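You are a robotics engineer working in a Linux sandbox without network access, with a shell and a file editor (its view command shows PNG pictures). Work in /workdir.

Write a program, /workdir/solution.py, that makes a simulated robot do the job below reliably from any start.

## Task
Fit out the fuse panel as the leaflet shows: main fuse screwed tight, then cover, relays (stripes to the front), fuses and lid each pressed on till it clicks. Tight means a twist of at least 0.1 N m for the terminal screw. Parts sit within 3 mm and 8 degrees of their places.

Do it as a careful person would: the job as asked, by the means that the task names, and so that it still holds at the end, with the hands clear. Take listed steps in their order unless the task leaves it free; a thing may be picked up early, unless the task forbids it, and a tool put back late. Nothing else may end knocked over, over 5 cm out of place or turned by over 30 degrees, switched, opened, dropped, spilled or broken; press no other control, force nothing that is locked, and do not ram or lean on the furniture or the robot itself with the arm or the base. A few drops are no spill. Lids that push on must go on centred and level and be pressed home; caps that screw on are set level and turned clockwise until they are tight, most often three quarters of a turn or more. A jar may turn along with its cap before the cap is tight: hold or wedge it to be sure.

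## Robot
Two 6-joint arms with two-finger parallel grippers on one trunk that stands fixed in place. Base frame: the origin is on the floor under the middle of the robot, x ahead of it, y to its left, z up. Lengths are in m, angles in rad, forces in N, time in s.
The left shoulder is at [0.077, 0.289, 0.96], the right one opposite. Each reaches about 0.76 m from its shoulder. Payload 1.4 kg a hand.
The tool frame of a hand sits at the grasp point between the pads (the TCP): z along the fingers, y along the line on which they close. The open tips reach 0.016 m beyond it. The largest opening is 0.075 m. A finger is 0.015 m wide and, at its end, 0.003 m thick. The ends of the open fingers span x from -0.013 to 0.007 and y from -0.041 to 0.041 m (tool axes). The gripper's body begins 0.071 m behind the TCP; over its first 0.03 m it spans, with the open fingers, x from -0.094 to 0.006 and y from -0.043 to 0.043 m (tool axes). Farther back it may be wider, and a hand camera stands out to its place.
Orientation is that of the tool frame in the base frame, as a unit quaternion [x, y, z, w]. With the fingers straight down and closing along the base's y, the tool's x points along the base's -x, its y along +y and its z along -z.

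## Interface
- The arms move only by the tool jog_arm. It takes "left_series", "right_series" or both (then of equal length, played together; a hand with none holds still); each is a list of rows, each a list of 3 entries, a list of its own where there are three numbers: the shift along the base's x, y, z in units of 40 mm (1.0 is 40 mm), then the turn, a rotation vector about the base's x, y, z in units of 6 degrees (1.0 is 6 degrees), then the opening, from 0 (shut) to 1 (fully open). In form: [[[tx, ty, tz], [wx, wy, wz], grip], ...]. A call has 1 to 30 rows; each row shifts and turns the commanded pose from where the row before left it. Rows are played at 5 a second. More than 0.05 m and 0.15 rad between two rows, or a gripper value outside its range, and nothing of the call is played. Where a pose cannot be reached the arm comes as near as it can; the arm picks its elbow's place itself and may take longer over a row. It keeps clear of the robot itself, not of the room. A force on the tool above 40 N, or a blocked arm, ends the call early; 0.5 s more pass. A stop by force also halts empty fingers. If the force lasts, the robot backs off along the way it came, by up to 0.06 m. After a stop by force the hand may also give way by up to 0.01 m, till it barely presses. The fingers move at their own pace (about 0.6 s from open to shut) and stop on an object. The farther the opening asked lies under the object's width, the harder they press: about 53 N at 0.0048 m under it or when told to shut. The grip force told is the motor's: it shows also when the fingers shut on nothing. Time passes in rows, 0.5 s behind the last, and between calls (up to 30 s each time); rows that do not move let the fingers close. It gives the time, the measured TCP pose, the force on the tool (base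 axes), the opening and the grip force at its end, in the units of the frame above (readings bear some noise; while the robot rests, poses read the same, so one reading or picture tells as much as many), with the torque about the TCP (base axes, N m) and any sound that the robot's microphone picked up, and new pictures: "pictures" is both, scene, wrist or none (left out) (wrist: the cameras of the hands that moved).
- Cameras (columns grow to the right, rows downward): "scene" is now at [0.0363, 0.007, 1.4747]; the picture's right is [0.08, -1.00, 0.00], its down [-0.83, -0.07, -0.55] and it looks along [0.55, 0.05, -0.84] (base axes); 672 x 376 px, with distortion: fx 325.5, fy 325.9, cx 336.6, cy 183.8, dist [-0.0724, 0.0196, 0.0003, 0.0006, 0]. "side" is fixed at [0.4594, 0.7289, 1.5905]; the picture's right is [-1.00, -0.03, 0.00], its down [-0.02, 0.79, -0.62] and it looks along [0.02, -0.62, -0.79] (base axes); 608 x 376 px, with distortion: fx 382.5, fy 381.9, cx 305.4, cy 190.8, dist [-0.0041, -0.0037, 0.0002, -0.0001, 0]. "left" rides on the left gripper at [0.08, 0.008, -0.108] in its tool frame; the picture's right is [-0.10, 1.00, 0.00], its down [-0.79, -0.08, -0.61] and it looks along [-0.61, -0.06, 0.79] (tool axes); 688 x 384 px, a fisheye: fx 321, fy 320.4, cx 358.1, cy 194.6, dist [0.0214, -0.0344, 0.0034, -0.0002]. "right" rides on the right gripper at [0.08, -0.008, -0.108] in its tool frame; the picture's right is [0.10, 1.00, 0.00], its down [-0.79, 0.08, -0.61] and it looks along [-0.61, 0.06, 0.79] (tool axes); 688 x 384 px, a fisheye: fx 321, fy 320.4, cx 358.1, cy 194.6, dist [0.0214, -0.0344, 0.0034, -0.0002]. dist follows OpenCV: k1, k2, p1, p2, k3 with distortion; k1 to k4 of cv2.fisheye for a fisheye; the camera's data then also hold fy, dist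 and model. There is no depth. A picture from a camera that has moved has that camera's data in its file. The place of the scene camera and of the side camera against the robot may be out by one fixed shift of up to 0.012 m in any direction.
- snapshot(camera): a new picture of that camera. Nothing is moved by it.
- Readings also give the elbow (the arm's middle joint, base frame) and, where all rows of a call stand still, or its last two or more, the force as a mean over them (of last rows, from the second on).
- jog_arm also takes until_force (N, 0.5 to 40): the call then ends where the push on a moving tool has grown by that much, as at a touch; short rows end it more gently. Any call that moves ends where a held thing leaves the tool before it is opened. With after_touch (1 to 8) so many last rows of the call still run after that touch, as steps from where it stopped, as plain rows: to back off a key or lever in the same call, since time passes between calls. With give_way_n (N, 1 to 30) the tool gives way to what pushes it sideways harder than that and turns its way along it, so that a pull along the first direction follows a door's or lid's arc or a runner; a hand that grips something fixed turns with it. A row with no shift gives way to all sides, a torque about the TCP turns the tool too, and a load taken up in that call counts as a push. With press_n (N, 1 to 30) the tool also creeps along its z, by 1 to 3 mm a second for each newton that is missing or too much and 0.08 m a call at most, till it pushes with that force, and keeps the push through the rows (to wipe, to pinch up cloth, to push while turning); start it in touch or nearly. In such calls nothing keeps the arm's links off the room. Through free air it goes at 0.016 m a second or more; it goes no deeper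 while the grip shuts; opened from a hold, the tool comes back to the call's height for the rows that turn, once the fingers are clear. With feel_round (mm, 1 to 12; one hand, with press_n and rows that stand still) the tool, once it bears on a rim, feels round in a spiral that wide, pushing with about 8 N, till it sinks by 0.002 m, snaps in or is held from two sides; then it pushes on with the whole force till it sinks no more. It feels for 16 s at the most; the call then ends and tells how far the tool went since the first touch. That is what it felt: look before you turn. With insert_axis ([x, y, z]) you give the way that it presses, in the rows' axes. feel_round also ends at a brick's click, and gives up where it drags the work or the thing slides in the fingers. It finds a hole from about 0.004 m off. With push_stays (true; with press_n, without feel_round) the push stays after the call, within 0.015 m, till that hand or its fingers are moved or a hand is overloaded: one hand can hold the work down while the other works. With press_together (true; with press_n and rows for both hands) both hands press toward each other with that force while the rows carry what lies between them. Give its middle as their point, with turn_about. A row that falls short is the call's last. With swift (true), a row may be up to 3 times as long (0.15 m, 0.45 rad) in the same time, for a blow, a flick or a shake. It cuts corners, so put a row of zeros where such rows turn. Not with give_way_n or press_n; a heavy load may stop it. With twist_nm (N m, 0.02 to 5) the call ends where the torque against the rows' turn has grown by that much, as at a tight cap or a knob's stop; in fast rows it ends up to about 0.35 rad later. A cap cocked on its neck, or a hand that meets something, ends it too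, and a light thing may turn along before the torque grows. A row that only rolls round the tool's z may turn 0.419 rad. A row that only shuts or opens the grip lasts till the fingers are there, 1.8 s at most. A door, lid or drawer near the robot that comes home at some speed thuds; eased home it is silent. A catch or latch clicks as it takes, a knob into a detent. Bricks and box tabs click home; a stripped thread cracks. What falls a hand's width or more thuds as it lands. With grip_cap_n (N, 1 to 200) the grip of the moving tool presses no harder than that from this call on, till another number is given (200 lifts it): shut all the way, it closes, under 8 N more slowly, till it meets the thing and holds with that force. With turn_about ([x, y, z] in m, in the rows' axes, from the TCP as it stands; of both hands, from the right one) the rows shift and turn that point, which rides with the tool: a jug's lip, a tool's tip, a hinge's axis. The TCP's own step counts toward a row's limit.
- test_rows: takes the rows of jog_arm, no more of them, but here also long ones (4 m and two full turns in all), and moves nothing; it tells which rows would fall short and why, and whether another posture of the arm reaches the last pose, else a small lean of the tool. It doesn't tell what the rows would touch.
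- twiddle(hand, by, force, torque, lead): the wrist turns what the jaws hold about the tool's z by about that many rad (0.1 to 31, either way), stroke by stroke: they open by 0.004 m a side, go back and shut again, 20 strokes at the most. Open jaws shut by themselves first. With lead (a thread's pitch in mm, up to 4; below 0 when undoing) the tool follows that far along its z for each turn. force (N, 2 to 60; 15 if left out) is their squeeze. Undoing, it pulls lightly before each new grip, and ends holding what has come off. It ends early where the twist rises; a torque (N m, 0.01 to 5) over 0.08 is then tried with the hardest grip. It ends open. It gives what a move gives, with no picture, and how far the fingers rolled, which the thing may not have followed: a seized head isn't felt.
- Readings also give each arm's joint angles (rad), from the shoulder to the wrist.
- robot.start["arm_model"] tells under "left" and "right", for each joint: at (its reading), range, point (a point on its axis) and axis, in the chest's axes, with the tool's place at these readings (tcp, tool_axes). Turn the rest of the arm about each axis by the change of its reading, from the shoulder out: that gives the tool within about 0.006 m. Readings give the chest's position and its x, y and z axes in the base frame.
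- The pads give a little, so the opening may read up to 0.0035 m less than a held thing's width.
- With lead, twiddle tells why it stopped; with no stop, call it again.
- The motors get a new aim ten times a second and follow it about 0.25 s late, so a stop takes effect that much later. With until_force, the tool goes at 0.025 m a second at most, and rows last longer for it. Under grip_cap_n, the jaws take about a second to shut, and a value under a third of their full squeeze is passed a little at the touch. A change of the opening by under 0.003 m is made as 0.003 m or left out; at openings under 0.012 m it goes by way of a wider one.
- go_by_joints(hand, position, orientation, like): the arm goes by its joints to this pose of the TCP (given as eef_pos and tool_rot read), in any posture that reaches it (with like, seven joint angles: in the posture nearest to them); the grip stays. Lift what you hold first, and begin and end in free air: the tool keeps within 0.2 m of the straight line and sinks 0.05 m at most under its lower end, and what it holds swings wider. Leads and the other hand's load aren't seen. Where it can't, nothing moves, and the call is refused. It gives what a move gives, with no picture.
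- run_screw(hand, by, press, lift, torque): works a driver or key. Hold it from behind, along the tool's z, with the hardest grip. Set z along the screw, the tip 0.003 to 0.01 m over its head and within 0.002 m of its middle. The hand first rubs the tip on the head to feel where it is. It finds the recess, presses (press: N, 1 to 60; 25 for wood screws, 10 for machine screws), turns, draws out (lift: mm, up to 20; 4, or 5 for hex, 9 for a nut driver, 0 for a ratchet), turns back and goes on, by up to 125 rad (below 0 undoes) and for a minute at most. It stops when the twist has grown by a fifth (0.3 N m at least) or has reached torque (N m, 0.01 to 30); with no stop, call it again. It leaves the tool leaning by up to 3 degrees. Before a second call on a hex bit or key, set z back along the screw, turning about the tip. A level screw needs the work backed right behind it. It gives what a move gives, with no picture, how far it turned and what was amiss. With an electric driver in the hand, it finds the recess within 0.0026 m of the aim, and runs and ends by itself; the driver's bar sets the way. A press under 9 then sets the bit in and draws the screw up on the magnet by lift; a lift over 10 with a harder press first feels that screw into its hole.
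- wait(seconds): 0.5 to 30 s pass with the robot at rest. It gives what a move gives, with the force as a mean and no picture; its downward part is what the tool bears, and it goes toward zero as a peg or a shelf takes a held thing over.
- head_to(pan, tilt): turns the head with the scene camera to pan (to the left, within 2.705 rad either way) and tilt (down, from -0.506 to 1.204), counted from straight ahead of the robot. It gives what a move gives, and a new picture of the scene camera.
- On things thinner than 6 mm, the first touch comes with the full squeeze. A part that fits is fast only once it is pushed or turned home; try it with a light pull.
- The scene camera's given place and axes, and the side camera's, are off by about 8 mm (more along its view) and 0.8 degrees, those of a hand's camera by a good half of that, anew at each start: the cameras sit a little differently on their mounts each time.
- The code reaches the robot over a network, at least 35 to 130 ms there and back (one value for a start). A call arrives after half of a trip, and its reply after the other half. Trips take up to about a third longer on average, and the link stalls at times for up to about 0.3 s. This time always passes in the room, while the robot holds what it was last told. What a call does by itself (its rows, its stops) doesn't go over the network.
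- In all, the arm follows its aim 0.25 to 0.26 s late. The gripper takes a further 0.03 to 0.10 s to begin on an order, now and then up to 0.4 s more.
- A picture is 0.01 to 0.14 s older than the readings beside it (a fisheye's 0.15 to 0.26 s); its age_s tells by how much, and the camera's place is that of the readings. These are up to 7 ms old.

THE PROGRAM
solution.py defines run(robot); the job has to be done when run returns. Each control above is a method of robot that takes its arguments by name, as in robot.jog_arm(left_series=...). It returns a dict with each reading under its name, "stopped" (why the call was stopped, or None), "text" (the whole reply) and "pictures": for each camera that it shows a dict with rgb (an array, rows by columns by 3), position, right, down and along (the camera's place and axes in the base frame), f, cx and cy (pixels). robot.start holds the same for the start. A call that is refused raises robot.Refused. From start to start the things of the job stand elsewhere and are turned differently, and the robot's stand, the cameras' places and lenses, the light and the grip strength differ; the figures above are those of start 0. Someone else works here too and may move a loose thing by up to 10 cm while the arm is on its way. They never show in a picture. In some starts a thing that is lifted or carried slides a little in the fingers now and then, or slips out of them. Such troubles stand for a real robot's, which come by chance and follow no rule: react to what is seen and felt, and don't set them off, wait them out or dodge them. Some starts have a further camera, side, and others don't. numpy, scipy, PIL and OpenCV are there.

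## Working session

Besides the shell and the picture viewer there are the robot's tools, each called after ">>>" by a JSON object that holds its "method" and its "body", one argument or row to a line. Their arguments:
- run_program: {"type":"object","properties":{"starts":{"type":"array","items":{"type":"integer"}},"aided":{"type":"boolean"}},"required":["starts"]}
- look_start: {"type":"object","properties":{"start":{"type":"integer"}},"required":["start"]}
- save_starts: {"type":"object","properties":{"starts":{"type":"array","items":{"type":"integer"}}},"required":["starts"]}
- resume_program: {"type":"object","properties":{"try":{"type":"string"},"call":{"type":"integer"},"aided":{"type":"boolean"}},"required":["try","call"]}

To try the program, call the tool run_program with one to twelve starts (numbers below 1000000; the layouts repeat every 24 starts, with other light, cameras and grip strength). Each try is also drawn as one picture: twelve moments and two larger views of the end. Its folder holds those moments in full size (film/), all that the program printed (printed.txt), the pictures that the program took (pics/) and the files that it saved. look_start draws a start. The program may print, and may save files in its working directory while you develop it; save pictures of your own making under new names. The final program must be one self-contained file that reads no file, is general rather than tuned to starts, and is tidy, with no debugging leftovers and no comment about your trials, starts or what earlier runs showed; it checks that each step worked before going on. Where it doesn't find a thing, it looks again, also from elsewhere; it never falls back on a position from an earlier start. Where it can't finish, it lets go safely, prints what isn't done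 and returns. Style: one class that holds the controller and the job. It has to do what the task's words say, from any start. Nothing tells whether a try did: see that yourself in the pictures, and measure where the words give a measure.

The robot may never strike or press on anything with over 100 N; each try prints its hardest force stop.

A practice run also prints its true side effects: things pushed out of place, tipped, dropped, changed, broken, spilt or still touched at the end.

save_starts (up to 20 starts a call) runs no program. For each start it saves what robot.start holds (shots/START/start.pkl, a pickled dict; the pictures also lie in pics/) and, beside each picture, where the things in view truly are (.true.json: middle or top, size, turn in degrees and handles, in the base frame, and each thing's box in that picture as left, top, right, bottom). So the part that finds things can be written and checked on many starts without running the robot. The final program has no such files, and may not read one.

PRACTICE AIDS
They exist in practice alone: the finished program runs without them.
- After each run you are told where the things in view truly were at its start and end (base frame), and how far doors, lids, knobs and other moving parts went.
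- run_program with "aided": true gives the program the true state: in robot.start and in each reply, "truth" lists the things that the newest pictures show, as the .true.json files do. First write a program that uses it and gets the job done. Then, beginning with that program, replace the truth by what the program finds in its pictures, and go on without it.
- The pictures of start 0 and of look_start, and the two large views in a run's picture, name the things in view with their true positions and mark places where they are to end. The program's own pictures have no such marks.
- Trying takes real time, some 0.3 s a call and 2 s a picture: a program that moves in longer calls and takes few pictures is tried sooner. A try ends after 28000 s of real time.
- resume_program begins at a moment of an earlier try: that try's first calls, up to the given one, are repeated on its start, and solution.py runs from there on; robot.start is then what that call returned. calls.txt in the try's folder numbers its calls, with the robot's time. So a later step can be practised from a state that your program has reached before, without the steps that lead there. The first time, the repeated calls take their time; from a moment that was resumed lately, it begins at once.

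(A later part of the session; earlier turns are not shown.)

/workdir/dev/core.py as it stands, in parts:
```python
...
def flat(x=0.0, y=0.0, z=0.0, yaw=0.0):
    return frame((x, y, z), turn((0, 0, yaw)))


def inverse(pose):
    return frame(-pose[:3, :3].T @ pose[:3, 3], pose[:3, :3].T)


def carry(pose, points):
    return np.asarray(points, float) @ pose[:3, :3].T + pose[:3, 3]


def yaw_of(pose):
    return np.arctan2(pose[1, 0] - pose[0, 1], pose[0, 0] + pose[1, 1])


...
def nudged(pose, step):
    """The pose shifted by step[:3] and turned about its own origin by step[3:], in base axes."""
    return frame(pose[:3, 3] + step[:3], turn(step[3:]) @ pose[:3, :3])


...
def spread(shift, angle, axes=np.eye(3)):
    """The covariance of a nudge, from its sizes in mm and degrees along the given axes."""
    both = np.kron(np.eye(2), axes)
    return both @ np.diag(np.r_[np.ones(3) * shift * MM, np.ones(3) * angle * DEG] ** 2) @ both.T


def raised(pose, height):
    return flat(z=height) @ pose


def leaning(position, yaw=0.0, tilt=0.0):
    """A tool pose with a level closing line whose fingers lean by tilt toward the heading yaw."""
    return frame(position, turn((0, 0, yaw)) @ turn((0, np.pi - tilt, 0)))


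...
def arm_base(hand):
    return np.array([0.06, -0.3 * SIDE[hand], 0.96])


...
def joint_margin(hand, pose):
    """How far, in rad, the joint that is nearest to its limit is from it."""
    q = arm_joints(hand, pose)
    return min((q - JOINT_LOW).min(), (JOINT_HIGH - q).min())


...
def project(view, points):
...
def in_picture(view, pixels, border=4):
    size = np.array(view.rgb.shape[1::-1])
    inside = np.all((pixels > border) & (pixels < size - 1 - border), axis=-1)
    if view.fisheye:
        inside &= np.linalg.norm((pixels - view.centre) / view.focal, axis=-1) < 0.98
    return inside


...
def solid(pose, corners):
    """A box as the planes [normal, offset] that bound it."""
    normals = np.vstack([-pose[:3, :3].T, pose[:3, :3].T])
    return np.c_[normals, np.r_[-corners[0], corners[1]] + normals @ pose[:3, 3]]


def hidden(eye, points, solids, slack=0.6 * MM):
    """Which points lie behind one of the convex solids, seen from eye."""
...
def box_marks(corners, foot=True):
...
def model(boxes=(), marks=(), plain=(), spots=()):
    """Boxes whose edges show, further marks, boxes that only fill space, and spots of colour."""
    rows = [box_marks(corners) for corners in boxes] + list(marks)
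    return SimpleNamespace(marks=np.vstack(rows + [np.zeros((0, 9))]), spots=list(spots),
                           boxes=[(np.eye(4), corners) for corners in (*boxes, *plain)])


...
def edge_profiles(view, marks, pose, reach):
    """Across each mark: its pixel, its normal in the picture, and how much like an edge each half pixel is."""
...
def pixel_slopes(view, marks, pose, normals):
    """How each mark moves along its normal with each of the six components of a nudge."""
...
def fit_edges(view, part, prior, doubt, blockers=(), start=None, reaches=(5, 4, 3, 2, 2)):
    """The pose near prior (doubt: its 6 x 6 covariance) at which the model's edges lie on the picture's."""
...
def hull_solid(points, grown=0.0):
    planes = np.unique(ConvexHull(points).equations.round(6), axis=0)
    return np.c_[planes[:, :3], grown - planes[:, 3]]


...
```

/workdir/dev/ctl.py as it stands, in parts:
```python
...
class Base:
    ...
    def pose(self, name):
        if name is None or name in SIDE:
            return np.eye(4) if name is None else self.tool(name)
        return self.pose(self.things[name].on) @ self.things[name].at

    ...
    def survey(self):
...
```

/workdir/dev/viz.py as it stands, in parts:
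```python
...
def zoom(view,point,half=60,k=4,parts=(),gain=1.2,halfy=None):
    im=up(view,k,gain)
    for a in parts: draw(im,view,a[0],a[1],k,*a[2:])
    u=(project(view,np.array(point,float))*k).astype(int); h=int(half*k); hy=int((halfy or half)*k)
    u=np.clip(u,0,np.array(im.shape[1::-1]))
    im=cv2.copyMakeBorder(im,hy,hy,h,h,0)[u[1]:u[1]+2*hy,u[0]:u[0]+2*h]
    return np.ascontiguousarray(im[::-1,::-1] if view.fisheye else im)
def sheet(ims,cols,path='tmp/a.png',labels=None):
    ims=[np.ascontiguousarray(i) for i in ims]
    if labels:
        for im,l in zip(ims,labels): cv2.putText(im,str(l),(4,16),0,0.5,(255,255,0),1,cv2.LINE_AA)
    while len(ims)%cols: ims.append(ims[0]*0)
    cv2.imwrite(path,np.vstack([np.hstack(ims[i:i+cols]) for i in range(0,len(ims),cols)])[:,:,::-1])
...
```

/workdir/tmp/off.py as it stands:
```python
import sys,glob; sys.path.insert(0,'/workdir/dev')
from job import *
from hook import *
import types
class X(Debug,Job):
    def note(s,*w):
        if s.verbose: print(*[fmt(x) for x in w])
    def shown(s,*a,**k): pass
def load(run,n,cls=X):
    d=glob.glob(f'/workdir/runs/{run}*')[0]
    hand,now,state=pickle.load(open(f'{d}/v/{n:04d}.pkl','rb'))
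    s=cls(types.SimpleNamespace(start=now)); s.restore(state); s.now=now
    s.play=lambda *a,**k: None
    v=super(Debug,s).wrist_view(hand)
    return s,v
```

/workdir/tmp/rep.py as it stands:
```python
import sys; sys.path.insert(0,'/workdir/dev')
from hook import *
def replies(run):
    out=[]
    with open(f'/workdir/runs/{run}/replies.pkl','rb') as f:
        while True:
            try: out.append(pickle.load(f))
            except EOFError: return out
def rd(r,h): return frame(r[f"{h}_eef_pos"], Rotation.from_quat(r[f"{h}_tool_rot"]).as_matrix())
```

View /workdir/tmp/a.png

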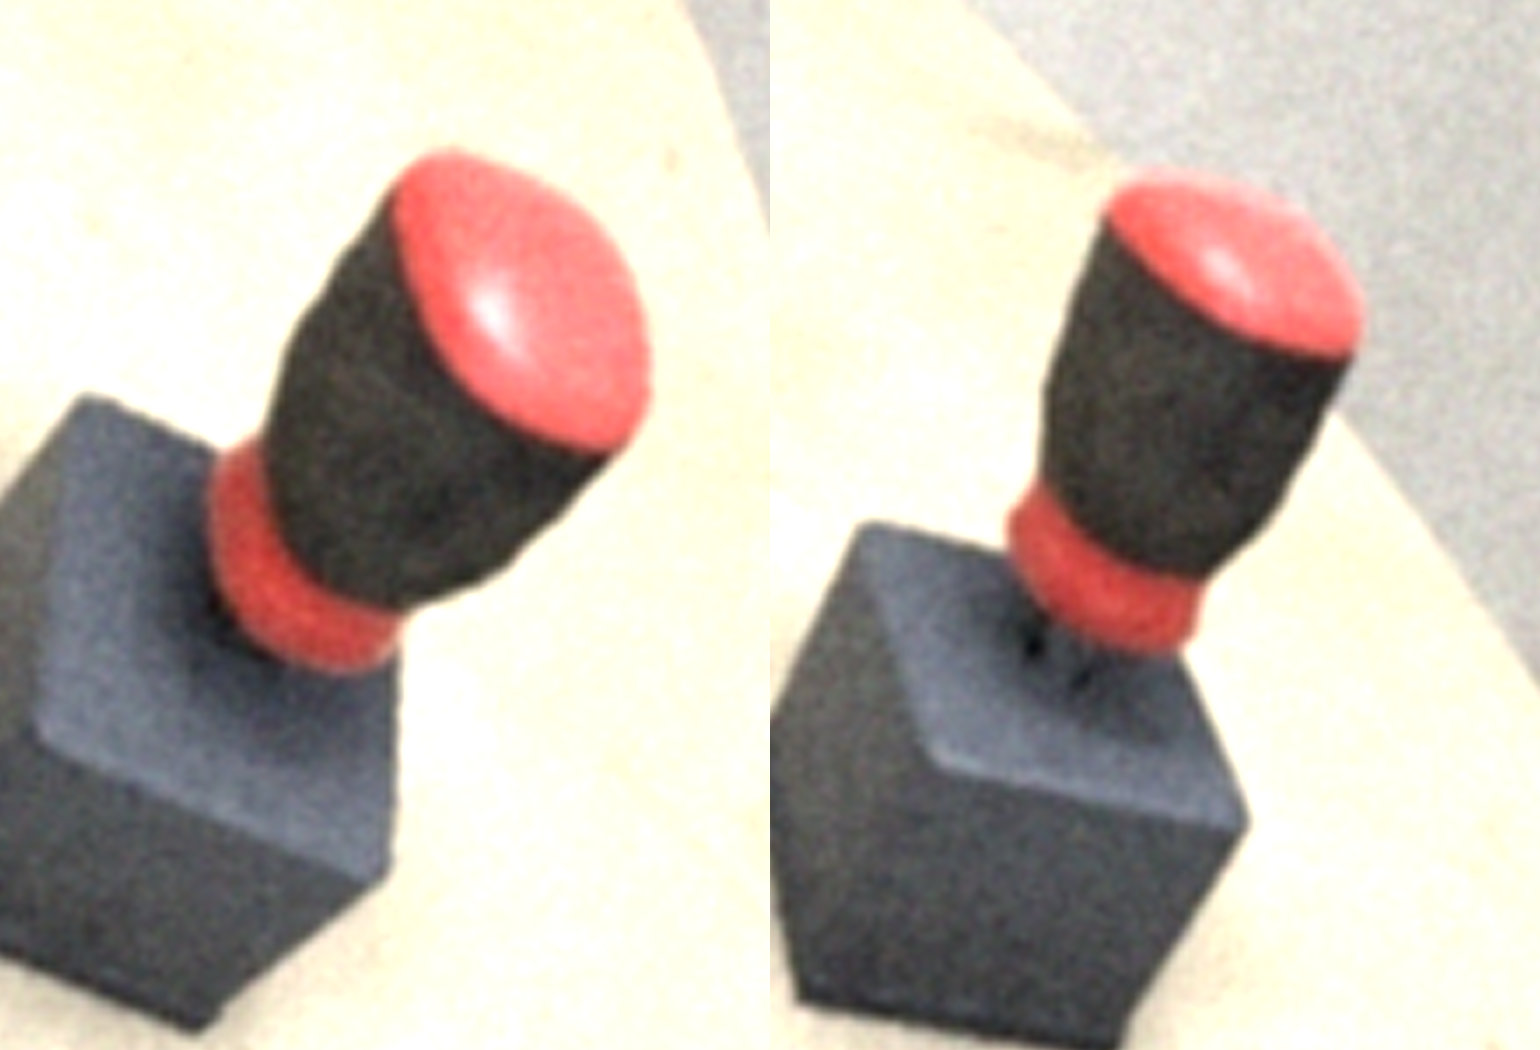

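```bash
cd /workdir/tmp; cat > t30.py <<'E'
from off import *
import os
from scipy.optimize import least_squares
V=[]
for f in sorted(os.listdir(glob.glob('../runs/019*')[0]+'/v')):
    if f.endswith('pkl'):
        s,v=load('019',int(f[:4])); V.append(v)
for run,n in(('017',100),('017',103)):
    s2,v=load(run,n); v.pose=raised(v.pose,-0.002); V.append(v)
P=s.pose('panel')
W=P@inverse(flat(0.465,0.010,0.770))
D=W@flat(0.399,-0.404,0.74,-15*DEG)
pickle.dump((V,D),open('drv.pkl','wb'))
ims=[]
for k in (0,4,5,6):
    v=V[k]; best=None
    for a in (42,44,46,48,50):
      for h in (34,36,38,40,42):
        part=model([box(a,a,(0,h))],plain=[box(24,24,(h,h+14)),box(34,34,(h+14,103))])
        for dx in (-0.004,0,0.004):
            f=fit_edges(v,part,D@flat(dx),spread(np.array([6,6,.2]),np.array([.1,.1,6])),reaches=(10,7,5,3,2,2))
            if best is None or f.match>best[0].match: best=f,a,h,part
    f,a,h,part=best
    print(k,a,h,f.match,f.count,(inverse(D)@f.pose)[:3,3]*1e3,yaw_of(f.pose)/DEG)
    ims.append(zoom(v,D[:3,3]+(0,0,.04),60,3,[(part,f.pose)],halfy=90,gain=1.8))
sheet(ims,4,'a.png')
E
python t30.py
```

```text
0 50 36 0.7567567567567568 28 [-4.68  6.50 -0.04] -9.01303328681914
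4 48 40 0.768595041322314 93 [-5.23  5.71 -0.01] -8.186663605897525
5 46 36 0.7402597402597403 114 [-9.45  8.84 -0.00] -8.402644021749222
6 46 36 0.74375 119 [-12.40   9.29  -0.02] -8.54715375409174
```

View /workdir/tmp/a.png

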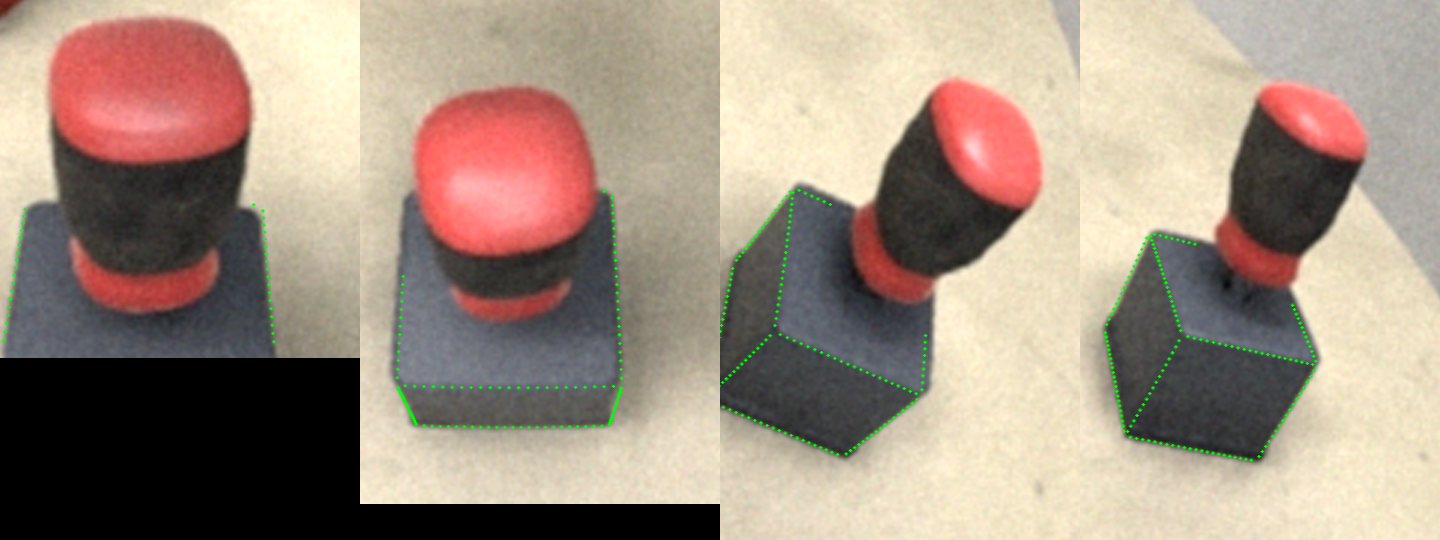

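```bash
cd /workdir/tmp; cat > t31.py <<'E'
from off import *
from scipy.optimize import least_squares
V,D=pickle.load(open('drv.pkl','rb'))
ZS=np.array([40,42,45,49,53,58,63,68,74,80,86,89,92,94,95.])
W0=np.array([21,24,25,23,26,31,34,34.5,35,35.5,35.5,33,26,14,0.1])
def surf(W,ratio,n):
    zs=np.r_[np.arange(40,88,1.5),np.arange(88,95.01,0.5)]
    from scipy.interpolate import PchipInterpolator
    w=PchipInterpolator(ZS,W)(zs)/2
    a=np.arange(120)*np.pi/60; r=(np.abs(np.cos(a))**n+np.abs(np.sin(a))**n)**(-1/n)
    P=np.stack([w[:,None]*r*np.cos(a),ratio*w[:,None]*r*np.sin(a),zs[:,None]+0*a],-1)*MM
    return P
def ring(W,ratio,n,z):
    from scipy.interpolate import PchipInterpolator
    w=PchipInterpolator(ZS,W)(z)/2; a=np.arange(60)*np.pi/30; r=(np.abs(np.cos(a))**n+np.abs(np.sin(a))**n)**(-1/n)
    return np.c_[w*r*np.cos(a),ratio*w*r*np.sin(a),z+0*a]*MM
def unpack(p): return dict(a=p[0],h=p[1],drv=nudged(flat(z=0.0067),np.r_[p[2:4]*MM,0,p[4:7]*DEG]),ratio=p[7],n=p[8],cap=p[9],neck=p[10],W=np.r_[p[11:25],0.1])
p=np.r_[48,39,0,0,-6,0,-6,0.93,3,86,49,W0[:-1]]
poses=[D@flat(-0.005,0.006,0,6.5*DEG) for v in V]; poses[5]=D@flat(-0.0095,0.0088,0,6.5*DEG); poses[6]=D@flat(-0.012,0.009,0,6.5*DEG)
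def select(q,v,pose):
    S=surf(q['W'],q['ratio'],q['n']); eye=carry(inverse(pose@q['drv']),v.pose[:3,3])
    N=np.cross(np.roll(S,-1,1)-np.roll(S,1,1),np.gradient(S,axis=0)); N/=np.linalg.norm(N,axis=-1,keepdims=True)+1e-15
    f=(N*(eye-S)).sum(-1)>0
    m=(f!=np.roll(f,1,1)); m[1:]|=(f[1:]!=f[:-1])&(np.arange(120)%2==0)
    T=np.cross(N[m],eye-S[m]); T/=np.linalg.norm(T,axis=1)[:,None]
    out=[m,T]
    for z in (q['cap'],q['neck']):
        R=ring(q['W'],q['ratio'],q['n'],z); t=np.roll(R,-1,0)-np.roll(R,1,0); t/=np.linalg.norm(t,axis=1)[:,None]
        e=eye-R; k=(np.cross(t,[0,0,1])*e).sum(1)/np.linalg.norm(e,axis=1)>0.12
        out+=[k,t[k]]
    return out
def marks(q,sel):
    S=surf(q['W'],q['ratio'],q['n'])[sel[0]]
    P=np.vstack([S,ring(q['W'],q['ratio'],q['n'],q['cap'])[sel[2]],ring(q['W'],q['ratio'],q['n'],q['neck'])[sel[4]]]); T=np.vstack([sel[1],sel[3],sel[5]])
    M=np.c_[carry(q['drv'],P),T@q['drv'][:3,:3].T,T*0]
    b=box_marks(box(48,48,(0,39))); b[:,:3]*=[q['a']/48,q['a']/48,q['h']/39]
    return np.vstack([M,b])
for reach in (16,12,9,7,5,4,3,3,2,2,2):
    q=unpack(p); rows=[]
    for i,(v,P) in enumerate(zip(V,poses)):
        sel=select(q,v,P); M=marks(q,sel)
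        pts=carry(P,M[:,:3]); sh=in_picture(v,project(v,pts))
        sol=[solid(P,box(q['a']-.3,q['a']-.3,(0,q['h']-.2))),hull_solid(carry(P@q['drv'],surf(q['W'],q['ratio'],q['n'])[14::2,::4].reshape(-1,3)),-0.7*MM)]
        sh[sh]=~hidden(v.pose[:3,3],pts[sh],sol)
        m=M[sh]; v.m=m
        _,normals,offsets,strength=edge_profiles(v,m,P,reach)
        peaks=(strength[:,1:-1]>=strength[:,:-2])&(strength[:,1:-1]>strength[:,2:])
        liking=peaks*np.sqrt(strength[:,1:-1])*np.exp(-0.5*(offsets[1:-1]/(0.8*reach))**2)
        best,r=liking.argmax(1)+1,np.arange(len(m))
        b,t,a=(strength[r,best+k] for k in(-1,0,1))
        found=offsets[best]+0.25*(b-a)/np.minimum(b-2*t+a,-1e-9)
        trust=peaks.any(1)*np.clip((t-0.03)/0.12,0,1)
        sl=pixel_slopes(v,m,P,normals); n=len(p)
        J=np.zeros((len(m),n+6*len(V))); J[:,n+6*i:n+6*i+6]=sl
        for k in range(n):
            pp=p.copy(); pp[k]+=1e-4; J[:,k]=(((marks(unpack(pp),sel)[sh,:3]-m[:,:3])/1e-4@P[:3,:3].T)*sl[:,:3]).sum(1)
        rows.append((J,found,trust))
    J=np.vstack([r[0] for r in rows]); found=np.concatenate([r[1] for r in rows]); trust=np.concatenate([r[2] for r in rows])
    sd=np.r_[1,1,1,1,2,2,4,0.02,0.2,1,1,[0.7]*14]*(0.05 if reach>9 else 1); sd[4:7]=2
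    reg=np.r_[1/sd**2,np.tile(1/np.array([4e-3,4e-3,1e-3,0.002,0.002,0.01])**2,len(V))]
    step=np.zeros(J.shape[1])
    for w in(reach,reach/2,reach/3,reach/3):
        Wt=trust/(1+((found-J@step)/w)**2)**2
        step=np.linalg.solve(J.T@(J*Wt[:,None])+np.diag(reg),J.T@(Wt*found))
    p=p+step[:n]; poses=[nudged(P,step[n+6*i:n+6*i+6]) for i,P in enumerate(poses)]
    e=found-J@step; print(reach,((trust>0.15)&(np.abs(e)<0.8)).mean())
print(p[:11]); print(np.c_[ZS[:-1],p[11:]].T)
for P in poses: print(gap(D,P)[:3]*1e3,gap(D,P)[3:]/DEG)
ims=[]
for v,P in zip(V,poses):
    part=model(marks=[v.m]); v.blockers=[]
    ims.append(zoom(v,P[:3,3]+(0,0,.06),60,3,[(part,P)],halfy=80,gain=1.8))
sheet(ims,4,'a.png')
E
python t31.py
```

```text
16 0.26138279932546377
12 0.37787759685569905
9 0.6602600339174675
7 0.7318007662835249
5 0.7729789590254706
4 0.8033613445378152
3 0.8077134986225896
3 0.8088962108731467
2 0.8103353490929082
2 0.8083700440528634
2 0.8044077134986226
[50.36 38.20  0.32  0.00  1.08  1.24 10.27  0.96  2.67 86.42 54.02]
[[40.00 42.00 45.00 49.00 53.00 58.00 63.00 68.00 74.00 80.00 86.00 89.00 92.00 94.00]
 [20.14 23.22 29.01 24.89 25.16 28.06 31.49 32.58 33.24 33.43 33.87 32.14 25.75 14.28]]
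[-1.42  7.41 -5.45] [-0.16  0.07  6.30]
[-0.98 10.69 -2.45] [-0.27 -0.29  6.21]
[-3.13  5.67 -2.56] [0.10 0.13 7.39]
[-0.56  6.09 -4.73] [-0.25 -0.04  5.83]
[-1.64  7.29 -3.60] [-0.40 -0.08  6.41]
[ 0.35  4.29 -9.06] [-0.12  0.07  6.72]
[ 1.16  2.53 -8.71] [-0.30 -0.12  6.55]
```

View /workdir/tmp/a.png

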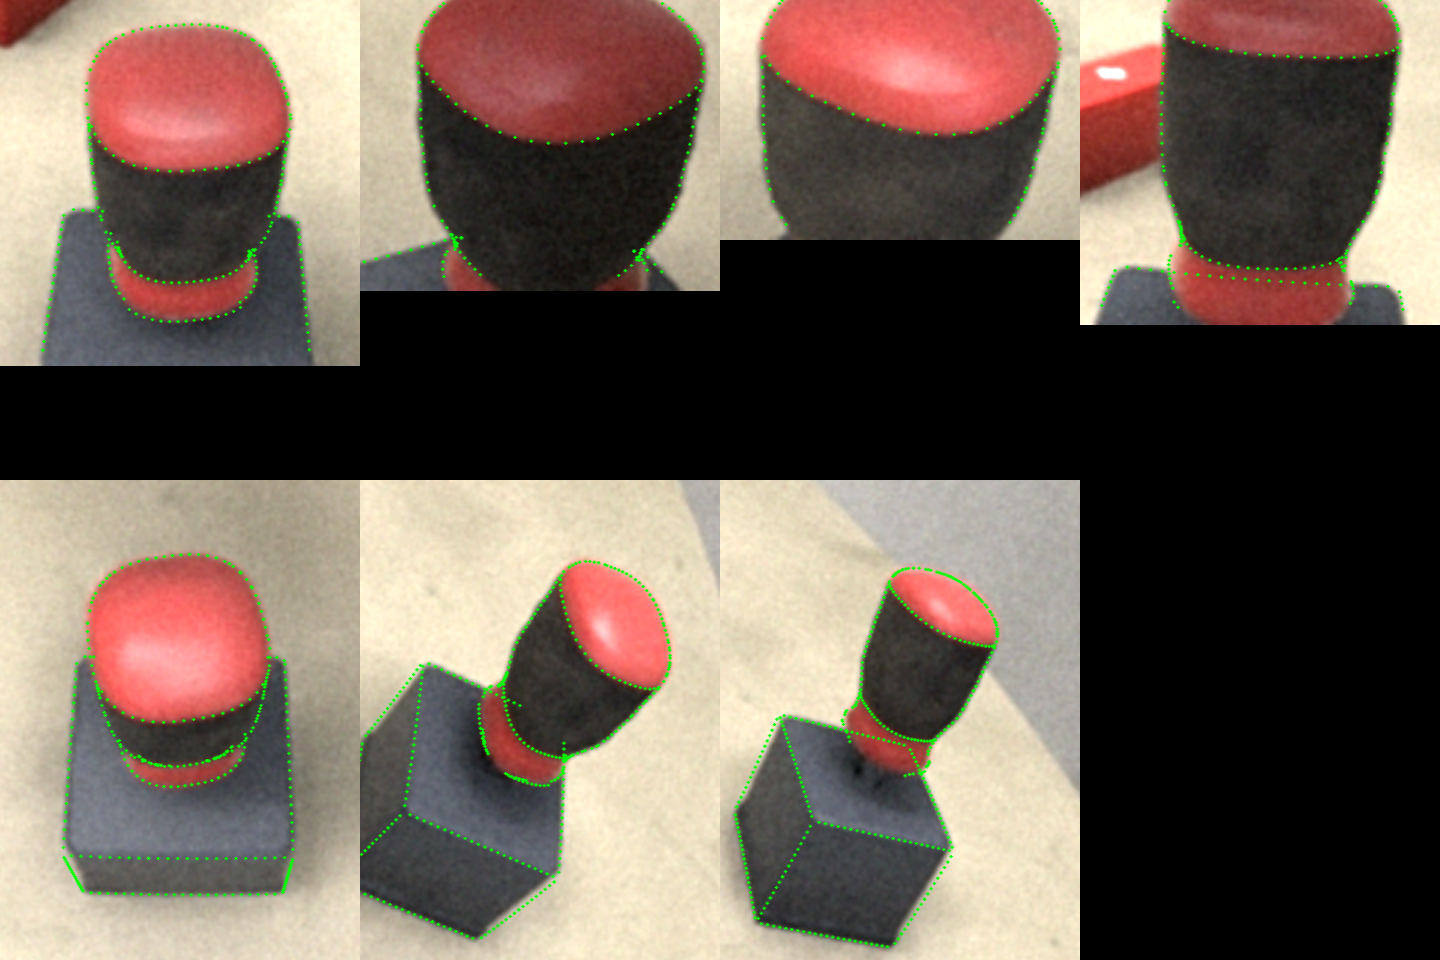

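```bash
cd /workdir; ls shots | tr '\n' ' '; ls shots/3 shots/3/pics; ls tmp/*.py | tr '\n' ' '; python - <<'E'
import json,glob
for f in glob.glob('/workdir/shots/3/pics/*scene*.true.json'):
    d=json.load(open(f)); print(type(d), list(d)[:5] if isinstance(d,dict) else '')
    T=d if isinstance(d,list) else d.get('things')
    for t in T: print(t)
E
grep -l "shots" tmp/*.py; ls tmp/*.pkl
```

```text
0 1 10 11 12 13 14 15 16 17 18 19 2 20 21 22 23 3 4 5 6 7 8 9 shots/3:
pics
start.pkl

shots/3/pics:
000_left.json
000_left.png
000_left.true.json
000_right.json
000_right.png
000_right.true.json
000_scene.json
000_scene.png
000_scene.true.json
000_side.json
000_side.png
000_side.true.json
tmp/all.py tmp/ba.py tmp/ba2.py tmp/ba3.py tmp/ba4.py tmp/ba5.py tmp/crop.py tmp/m_all.py tmp/m_fing.py tmp/m_fing2.py tmp/m_mf.py tmp/m_panel.py tmp/m_panel2.py tmp/m_panel3.py tmp/mm.py tmp/mont.py tmp/off.py tmp/ov.py tmp/rep.py tmp/t1.py tmp/t10.py tmp/t11.py tmp/t12.py tmp/t13.py tmp/t14.py tmp/t15.py tmp/t16.py tmp/t17.py tmp/t18.py tmp/t2.py tmp/t20.py tmp/t21.py tmp/t22.py tmp/t23.py tmp/t24.py tmp/t25.py tmp/t26.py tmp/t27.py tmp/t28.py tmp/t29.py tmp/t3.py tmp/t30.py tmp/t31.py tmp/t4.py tmp/t5.py tmp/t6.py tmp/t7.py tmp/t8.py tmp/t9.py tmp/tags.py tmp/z.py <class 'dict'> ['time_s', 'things']
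{'name': 'main fuse', 'centre': [0.572, -0.172, 0.761], 'size': [0.019, 0.068, 0.015], 'yaw': -133.0, 'tilt': 8, 'foot_top_z': [0.749, 0.773], 'box': [423, 201, 444, 220]}
{'name': 'green fuse', 'centre': [0.446, 0.337, 0.771], 'size': [0.009, 0.029, 0.034], 'yaw': -103.0, 'tilt': 0, 'foot_top_z': [0.753, 0.788], 'box': [235, 213, 244, 226]}
{'name': 'yellow fuse', 'centre': [0.407, 0.383, 0.771], 'size': [0.009, 0.029, 0.034], 'yaw': -103.0, 'tilt': 0, 'foot_top_z': [0.753, 0.788], 'box': [213, 222, 224, 236]}
{'name': 'red fuse', 'centre': [0.383, 0.278, 0.771], 'size': [0.009, 0.029, 0.034], 'yaw': -103.0, 'tilt': 0, 'foot_top_z': [0.753, 0.788], 'box': [249, 236, 258, 251]}
{'name': 'orange fuse', 'centre': [0.438, 0.302, 0.771], 'size': [0.009, 0.029, 0.034], 'yaw': -103.0, 'tilt': 0, 'foot_top_z': [0.753, 0.788], 'box': [246, 217, 257, 230]}
{'name': 'blue fuse', 'centre': [0.399, 0.348, 0.771], 'size': [0.009, 0.029, 0.034], 'yaw': -103.0, 'tilt': 0, 'foot_top_z': [0.753, 0.788], 'box': [224, 227, 235, 241]}
{'name': 'orange fuse', 'centre': [0.454, 0.373, 0.771], 'size': [0.009, 0.029, 0.034], 'yaw': -103.0, 'tilt': 0, 'foot_top_z': [0.753, 0.788], 'box': [223, 208, 233, 221]}
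{'name': 'yellow fuse', 'centre': [0.43, 0.267, 0.771], 'size': [0.009, 0.029, 0.034], 'yaw': -103.0, 'tilt': 0, 'foot_top_z': [0.753, 0.788], 'box': [258, 221, 268, 235]}
{'name': 'green fuse', 'centre': [0.391, 0.313, 0.771], 'size': [0.009, 0.029, 0.034], 'yaw': -103.0, 'tilt': 0, 'foot_top_z': [0.753, 0.788], 'box': [236, 232, 246, 246]}
{'name': 'blue relay', 'centre': [0.42, -0.234, 0.773], 'size': [0.028, 0.028, 0.037], 'yaw': -168.0, 'tilt': 0, 'foot_top_z': [0.755, 0.792], 'box': [453, 253, 471, 269]}
{'name': 'white relay', 'centre': [0.356, -0.186, 0.773], 'size': [0.028, 0.028, 0.037], 'yaw': -78.0, 'tilt': 0, 'foot_top_z': [0.755, 0.792], 'box': [434, 275, 452, 291]}
{'name': 'white relay', 'centre': [0.407, -0.175, 0.773], 'size': [0.028, 0.028, 0.037], 'yaw': -78.0, 'tilt': 0, 'foot_top_z': [0.755, 0.792], 'box': [430, 254, 447, 270]}
{'name': 'brown relay', 'centre': [0.369, -0.245, 0.773], 'size': [0.028, 0.028, 0.037], 'yaw': 12.0, 'tilt': 0, 'foot_top_z': [0.755, 0.792], 'box': [459, 273, 478, 289]}
{'name': 'terminal cover', 'centre': [0.64, -0.38, 0.755], 'size': [0.029, 0.081, 0.03], 'yaw': -180.0, 'tilt': 0, 'foot_top_z': [0.74, 0.769], 'box': [488, 192, 523, 210]}
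{'name': 'fuse panel lid', 'centre': [0.587, 0.348, 0.772], 'size': [0.275, 0.111, 0.064], 'yaw': -96.0, 'tilt': 0, 'foot_top_z': [0.74, 0.804], 'box': [249, 179, 303, 209]}
{'name': 'stubby screwdriver', 'centre': [0.493, -0.362, 0.794], 'size': [0.095, 0.036, 0.033], 'yaw': -71.0, 'tilt': 84, 'foot_top_z': [0.745, 0.843], 'handles': [[0.492, -0.359, 0.82]], 'box': [506, 224, 526, 244]}
tmp/all.py
tmp/mont.py
tmp/ov.py
tmp/t24.py
tmp/t25.py
tmp/t3.py
tmp/t6.py
tmp/drv.pkl
tmp/eyes.pkl
tmp/fit_cover.pkl
tmp/fit_fuse.pkl
tmp/fit_lid.pkl
tmp/fit_mf.pkl
tmp/fit_relay.pkl
tmp/obs.pkl
tmp/obs2.pkl
tmp/obs3.pkl
tmp/panelfit.pkl
tmp/panelposes.pkl
```

```bash
cd /workdir/tmp; cat t24.py | head -40; cat > mk_layouts.py <<'E'
from off import *
import types
out={}
for n in range(24):
    st=pickle.load(open(f'../shots/{n}/start.pkl','rb'))
    class R:
        start=st
        def head_to(s,**k): return st
    s=X(R()); s.verbose=False; s.survey()
    T=[]
    for c in('scene','side','left','right'):
        try: T+=[t for t in json.load(open(f'../shots/{n}/pics/000_{c}.true.json'))['things'] if not any(t['name']==u['name'] and t['centre']==u['centre'] for u in T)]
        except FileNotFoundError: pass
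    out[n]=dict(at={k:t.at for k,t in s.things.items() if t.on is None},truth=T)
    print(n,' '.join(f"{k[:6]} {t.at[0,3]:.2f},{t.at[1,3]:.2f},{yaw_of(t.at)/DEG:.0f}" for k,t in s.things.items() if t.on is None), [ (t['centre'][:2],t['yaw']+90) for t in T if 'driver' in t['name']])
pickle.dump(out,open('layouts.pkl','wb'))
E
time python mk_layouts.py
```

```text
from rep import *
import glob,json
seen={}
for f in sorted(glob.glob('../shots/*/pics/*.true.json')):
    d=json.load(open(f)); d=d if isinstance(d,list) else d.get('things',d)
    for t in d:
        seen.setdefault(t['name'],set()).add(str({k:v for k,v in t.items() if k in('size','foot_top_z')}))
for k,v in seen.items(): print(k,list(v)[:3])
print(t)
R=replies('017_start16')
for n,k,kw,r in R:
    if n in(98,134,172):
        for t in r['truth']:
            if abs(t['centre'][0]-.47)<.04 and abs(t['centre'][1])<.14: print(n,{k:v for k,v in t.items() if k not in('box','boxes')})
0 panel 0.59,0.07,-2 fuse r 0.48,0.30,-6 relay  0.47,-0.14,12 tray 0.67,-0.12,0 cover 0.51,-0.31,156 lid 0.58,0.23,-180 screwd 0.47,-0.29,-174 leafle 0.80,0.15,-8 []
1 panel 0.63,-0.00,0 fuse r 0.51,0.33,-18 relay  0.51,-0.24,36 tray 0.80,-0.18,-18 cover 0.71,-0.35,156 lid 0.72,0.31,-168 screwd 0.55,-0.41,-174 leafle 0.89,0.01,0 []
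2 panel 0.65,0.22,-8 fuse r 0.40,0.24,-12 relay  0.39,-0.26,-18 tray 0.61,-0.19,24 cover 0.38,-0.27,-180 lid 0.41,0.11,-54 screwd 0.66,-0.30,6 leafle 0.55,0.49,-10 []
3 panel 0.70,0.27,0 fuse r 0.42,0.33,-12 relay  0.38,-0.20,12 tray 0.57,-0.17,-30 cover 0.64,-0.38,-90 lid 0.55,0.13,-12 screwd 0.49,-0.35,-96 leafle 0.71,-0.27,0 [([0.493, -0.362], 19.0)]
4 panel 0.56,0.05,2 fuse r 0.44,0.25,0 relay  0.47,-0.18,0 tray 0.68,-0.06,-6 cover 0.68,-0.22,162 lid 0.65,0.34,6 screwd 0.58,-0.19,-180 leafle 0.75,-0.03,0 [([0.424, -0.319], -15.0)]
5 panel 0.56,-0.04,0 fuse r 0.49,0.26,0 relay  0.47,-0.30,-18 tray 0.63,-0.25,24 cover 0.46,-0.32,-180 lid 0.26,0.29,-180 screwd 0.66,-0.35,-126 leafle 0.79,-0.20,-6 []
6 panel 0.64,0.26,-4 fuse r 0.39,0.27,-12 relay  0.42,-0.21,-18 tray 0.63,-0.20,-36 cover 0.63,-0.34,-18 lid 0.47,-0.56,120 screwd 0.55,-0.41,-174 leafle 0.91,0.08,-16 []
7 panel 0.56,-0.05,2 fuse r 0.45,0.28,-12 relay  0.45,-0.23,-30 tray 0.69,-0.19,-30 cover 0.76,-0.35,156 lid 0.65,0.32,-18 screwd 0.65,-0.30,-180 leafle 0.81,0.03,-10 []
8 panel 0.69,0.21,-14 fuse r 0.36,0.28,0 relay  0.35,-0.22,12 tray 0.54,-0.17,-18 cover 0.44,-0.35,144 lid 0.41,0.11,-36 screwd 0.36,-0.29,-126 leafle 0.53,0.34,30 []
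9 panel 0.69,0.30,0 fuse r 0.45,0.31,-6 relay  0.44,-0.17,0 tray 0.63,-0.13,0 cover 0.73,-0.26,-18 lid 0.29,0.17,0 screwd 0.52,-0.33,-180 leafle 0.49,0.47,30 []
10 panel 0.53,0.07,0 fuse r 0.41,0.38,12 relay  0.43,-0.19,-6 tray 0.60,-0.13,-6 cover 0.40,0.41,-180 lid 0.51,0.22,-48 screwd 0.67,0.16,-180 leafle 0.73,0.07,-12 []
11 panel 0.51,0.01,2 fuse r 0.41,0.32,18 relay  0.40,-0.19,-18 tray 0.59,-0.20,6 cover 0.39,-0.21,-180 lid 0.48,0.24,162 screwd 0.55,-0.42,-180 leafle 0.73,-0.06,16 []
12 panel 0.56,0.06,0 fuse r 0.43,0.36,0 relay  0.49,-0.19,-6 tray 0.67,-0.15,12 cover 0.60,-0.34,-24 lid 0.46,0.14,6 screwd 0.50,-0.33,-174 leafle 0.83,-0.20,4 [([0.502, -0.329], -14.0)]
13 panel 0.57,-0.04,0 fuse r 0.48,0.18,24 relay  0.43,-0.23,0 tray 0.69,-0.26,6 cover 0.25,0.39,-180 lid 0.64,0.28,-174 screwd 0.57,-0.48,6 leafle 0.76,0.08,-8 []
14 panel 0.58,0.08,0 fuse r 0.47,0.32,24 relay  0.44,-0.14,-6 tray 0.64,-0.14,-12 cover 0.76,-0.30,-90 lid 0.65,0.38,6 screwd 0.49,-0.30,-96 leafle 0.82,0.13,-12 []
15 panel 0.58,0.05,-2 fuse r 0.47,0.29,-12 relay  0.45,-0.19,-6 tray 0.63,-0.18,-6 cover 0.77,-0.30,-18 lid 0.27,0.07,-180 screwd 0.48,-0.35,-90 leafle 0.80,-0.17,-10 []
16 panel 0.44,0.02,0 fuse r 0.39,0.33,0 relay  0.32,-0.22,6 tray 0.56,-0.18,6 cover 0.32,-0.20,-180 lid 0.53,0.34,-6 screwd 0.39,-0.39,-180 leafle 0.66,0.02,4 []
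17 panel 0.52,-0.01,0 fuse r 0.46,0.32,-18 relay  0.40,-0.21,0 tray 0.59,-0.19,24 cover 0.60,-0.42,-180 lid 0.69,0.35,-168 screwd 0.50,-0.42,-180 leafle 0.74,-0.11,8 []
18 panel 0.72,0.26,-12 fuse r 0.41,0.27,-12 relay  0.44,-0.19,-18 tray 0.62,-0.21,-30 cover 0.40,0.22,-180 lid 0.25,0.01,-174 screwd 0.69,-0.26,6 leafle 0.68,0.51,-28 []
19 panel 0.62,0.05,0 fuse r 0.49,0.32,-12 relay  0.49,-0.22,-18 tray 0.75,-0.09,-24 cover 0.75,-0.32,162 lid 0.61,0.23,6 screwd 0.54,-0.37,-96 leafle 0.88,-0.13,-2 []
20 panel 0.51,-0.01,0 fuse r 0.45,0.25,0 relay  0.42,-0.22,-24 tray 0.63,-0.14,-6 cover 0.48,-0.36,-36 lid 0.62,0.32,-12 screwd 0.46,-0.33,-174 leafle 0.77,0.06,-10 []
21 panel 0.69,0.16,-12 fuse r 0.37,0.24,-24 relay  0.34,-0.28,18 tray 0.48,-0.20,12 cover 0.54,-0.35,-18 lid 0.42,0.07,-72 screwd 0.41,-0.42,-180 leafle 0.52,0.32,30 []
22 panel 0.50,0.02,0 fuse r 0.39,0.26,12 relay  0.36,-0.18,12 tray 0.59,-0.22,6 cover 0.50,-0.39,-180 lid 0.60,0.22,-162 screwd 0.40,-0.41,-90 leafle 0.73,-0.08,-8 []
23 panel 0.53,0.00,0 fuse r 0.45,0.32,-12 relay  0.40,-0.23,-30 tray 0.59,-0.19,18 cover 0.39,-0.25,-180 lid 0.26,0.09,-180 screwd 0.38,-0.38,-180 leafle 0.69,-0.22,-8 []
real	1m4.601s
user	1m0.483s
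sys	0m5.100s
```

```bash
cd /workdir/tmp; cat > mk_layouts.py <<'E'
from off import *
import types
out=pickle.load(open('layouts.pkl','rb'))
for n in range(12):
    L=pickle.load(open(f'../runs/008_start{n}/log.pkl','rb'))
    rr=[r for r in L if r.get('pictures') and 'scene' in r['pictures']]
    st=rr[-1]
    class R:
        start=st
        def head_to(s,**k): return st
    s=X(R()); s.verbose=False; s.survey()
    T=out[n]['truth']
    for r in L: T+=[t for t in r.get('truth') or [] if not any(t['name']==u['name'] and t['centre']==u['centre'] for u in T)]
    out[n]=dict(at={k:t.at for k,t in s.things.items() if t.on is None},truth=T)
    print(n,len(rr),' '.join(f"{k[:6]} {t.at[0,3]:.2f},{t.at[1,3]:.2f},{yaw_of(t.at)/DEG:.0f}" for k,t in s.things.items() if t.on is None), [ (t['centre'][:2],t['yaw']+90) for t in T if 'driver' in t['name']])
pickle.dump(out,open('layouts.pkl','wb'))
E
time python mk_layouts.py
cat > t32.py <<'E'
from off import *
for r in (0.47,0.52,0.56,0.60,0.62,0.64,0.66):
    row=[]
    for tilt in (20,30,40,50,60,70,80):
        p=arm_base('right')*[1,1,0]+(r,0,0.863)
        ok=[h for h in range(-120,121,2) if joint_margin('right',leaning(p,h*DEG,tilt*DEG))>0.06]
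        row.append(len(ok)*2)
    print(r,row)
print('stand')
for r in (0.30,0.34,0.38,0.42,0.46,0.5):
    row=[]
    for tilt in (20,30,40,50,60,70,80):
        p=arm_base('right')*[1,1,0]+(r,0,0.8215)
        ok=[h for h in range(-120,121,2) if min(joint_margin('right',leaning(p+(0,0,z),h*DEG,tilt*DEG)) for z in(0,0.045))>0.06]
        row.append(len(ok)*2)
    print(r,row)
E
python t32.py
```

```text
0 1 panel 0.59,0.07,0 fuse r 0.48,0.30,-6 relay  0.47,-0.14,12 tray 0.67,-0.12,6 cover 0.54,-0.33,0 lid 0.67,0.38,-180 screwd 0.64,-0.37,-174 leafle 0.80,0.16,-8 []
1 1 panel 0.63,-0.00,0 fuse r 0.51,0.33,-18 relay  0.51,-0.24,36 tray 0.79,-0.18,-18 cover 0.70,-0.35,-24 lid 0.72,0.31,-168 screwd 0.55,-0.41,-174 leafle 0.88,0.01,0 []
2 1 panel 0.51,0.01,0 fuse r 0.40,0.24,-12 relay  0.39,-0.26,-18 tray 0.61,-0.19,24 cover 0.71,-0.34,-180 lid 0.61,0.36,-174 screwd 0.37,-0.38,90 leafle 0.76,-0.04,-4 [([0.371, -0.386], -36.0)]
3 1 panel 0.51,0.01,0 fuse r 0.42,0.32,-12 relay  0.38,-0.20,12 tray 0.57,-0.17,-30 cover 0.64,-0.38,-90 lid 0.59,0.35,-6 screwd 0.49,-0.36,-6 leafle 0.71,-0.06,-2 [([0.493, -0.362], 19.0)]
4 1 panel 0.56,0.05,0 fuse r 0.44,0.25,0 relay  0.48,-0.18,0 tray 0.68,-0.06,-6 cover 0.67,-0.21,-24 lid 0.65,0.34,6 screwd 0.43,-0.33,-180 leafle 0.75,-0.04,0 [([0.424, -0.319], -15.0)]
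5 1 panel 0.56,-0.04,0 fuse r 0.49,0.26,6 relay  0.47,-0.30,-18 tray 0.63,-0.24,24 cover 0.76,-0.39,162 lid 0.66,0.27,168 screwd 0.50,-0.44,-90 leafle 0.81,-0.01,-10 [([0.502, -0.435], 30.0)]
6 1 panel 0.51,0.01,0 fuse r 0.39,0.27,-18 relay  0.42,-0.21,-18 tray 0.63,-0.20,-36 cover 0.63,-0.34,0 lid 0.55,0.32,-174 screwd 0.55,-0.41,-174 leafle 0.72,0.08,10 []
7 1 panel 0.56,-0.04,2 fuse r 0.45,0.28,-12 relay  0.46,-0.23,-30 tray 0.69,-0.19,-24 cover 0.74,-0.34,-24 lid 0.65,0.32,-18 screwd 0.52,-0.41,6 leafle 0.81,0.03,-10 [([0.522, -0.407], 3.0)]
8 1 panel 0.47,0.01,0 fuse r 0.36,0.28,0 relay  0.35,-0.22,12 tray 0.54,-0.17,-18 cover 0.44,-0.35,-30 lid 0.56,0.33,6 screwd 0.48,-0.43,-174 leafle 0.67,-0.13,14 []
9 1 panel 0.56,0.10,0 fuse r 0.44,0.31,-6 relay  0.44,-0.17,0 tray 0.62,-0.13,0 cover 0.72,-0.26,162 lid 0.61,0.40,-6 screwd 0.51,-0.33,-180 leafle 0.72,0.19,0 []
10 1 panel 0.53,0.07,0 fuse r 0.41,0.38,12 relay  0.44,-0.19,-12 tray 0.61,-0.13,-6 cover 0.63,-0.29,-54 lid 0.58,0.39,-6 screwd 0.52,-0.31,-90 leafle 0.72,0.07,-10 []
11 1 panel 0.51,0.01,0 fuse r 0.41,0.32,18 relay  0.40,-0.19,-18 tray 0.59,-0.20,6 cover 0.65,-0.32,0 lid 0.58,0.31,0 screwd 0.55,-0.42,-90 leafle 0.73,-0.05,18 []
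0.47 [210, 190, 182, 174, 166, 158, 150]
0.52 [146, 158, 162, 158, 158, 154, 150]
0.56 [0, 106, 130, 138, 146, 146, 146]
0.6 [0, 0, 90, 114, 126, 134, 138]
0.62 [0, 0, 66, 98, 114, 126, 134]
0.64 [0, 0, 0, 82, 102, 118, 130]
0.66 [0, 0, 0, 58, 90, 106, 118]
stand
0.3 [214, 202, 186, 170, 112, 72, 44]
0.34 [214, 202, 190, 174, 162, 116, 52]
0.38 [214, 206, 190, 178, 166, 150, 60]
0.42 [218, 206, 194, 182, 170, 158, 80]
0.46 [218, 194, 186, 174, 166, 158, 104]
0.5 [174, 170, 170, 166, 162, 158, 150]
real	0m28.903s
user	0m26.854s
sys	0m2.638s
```

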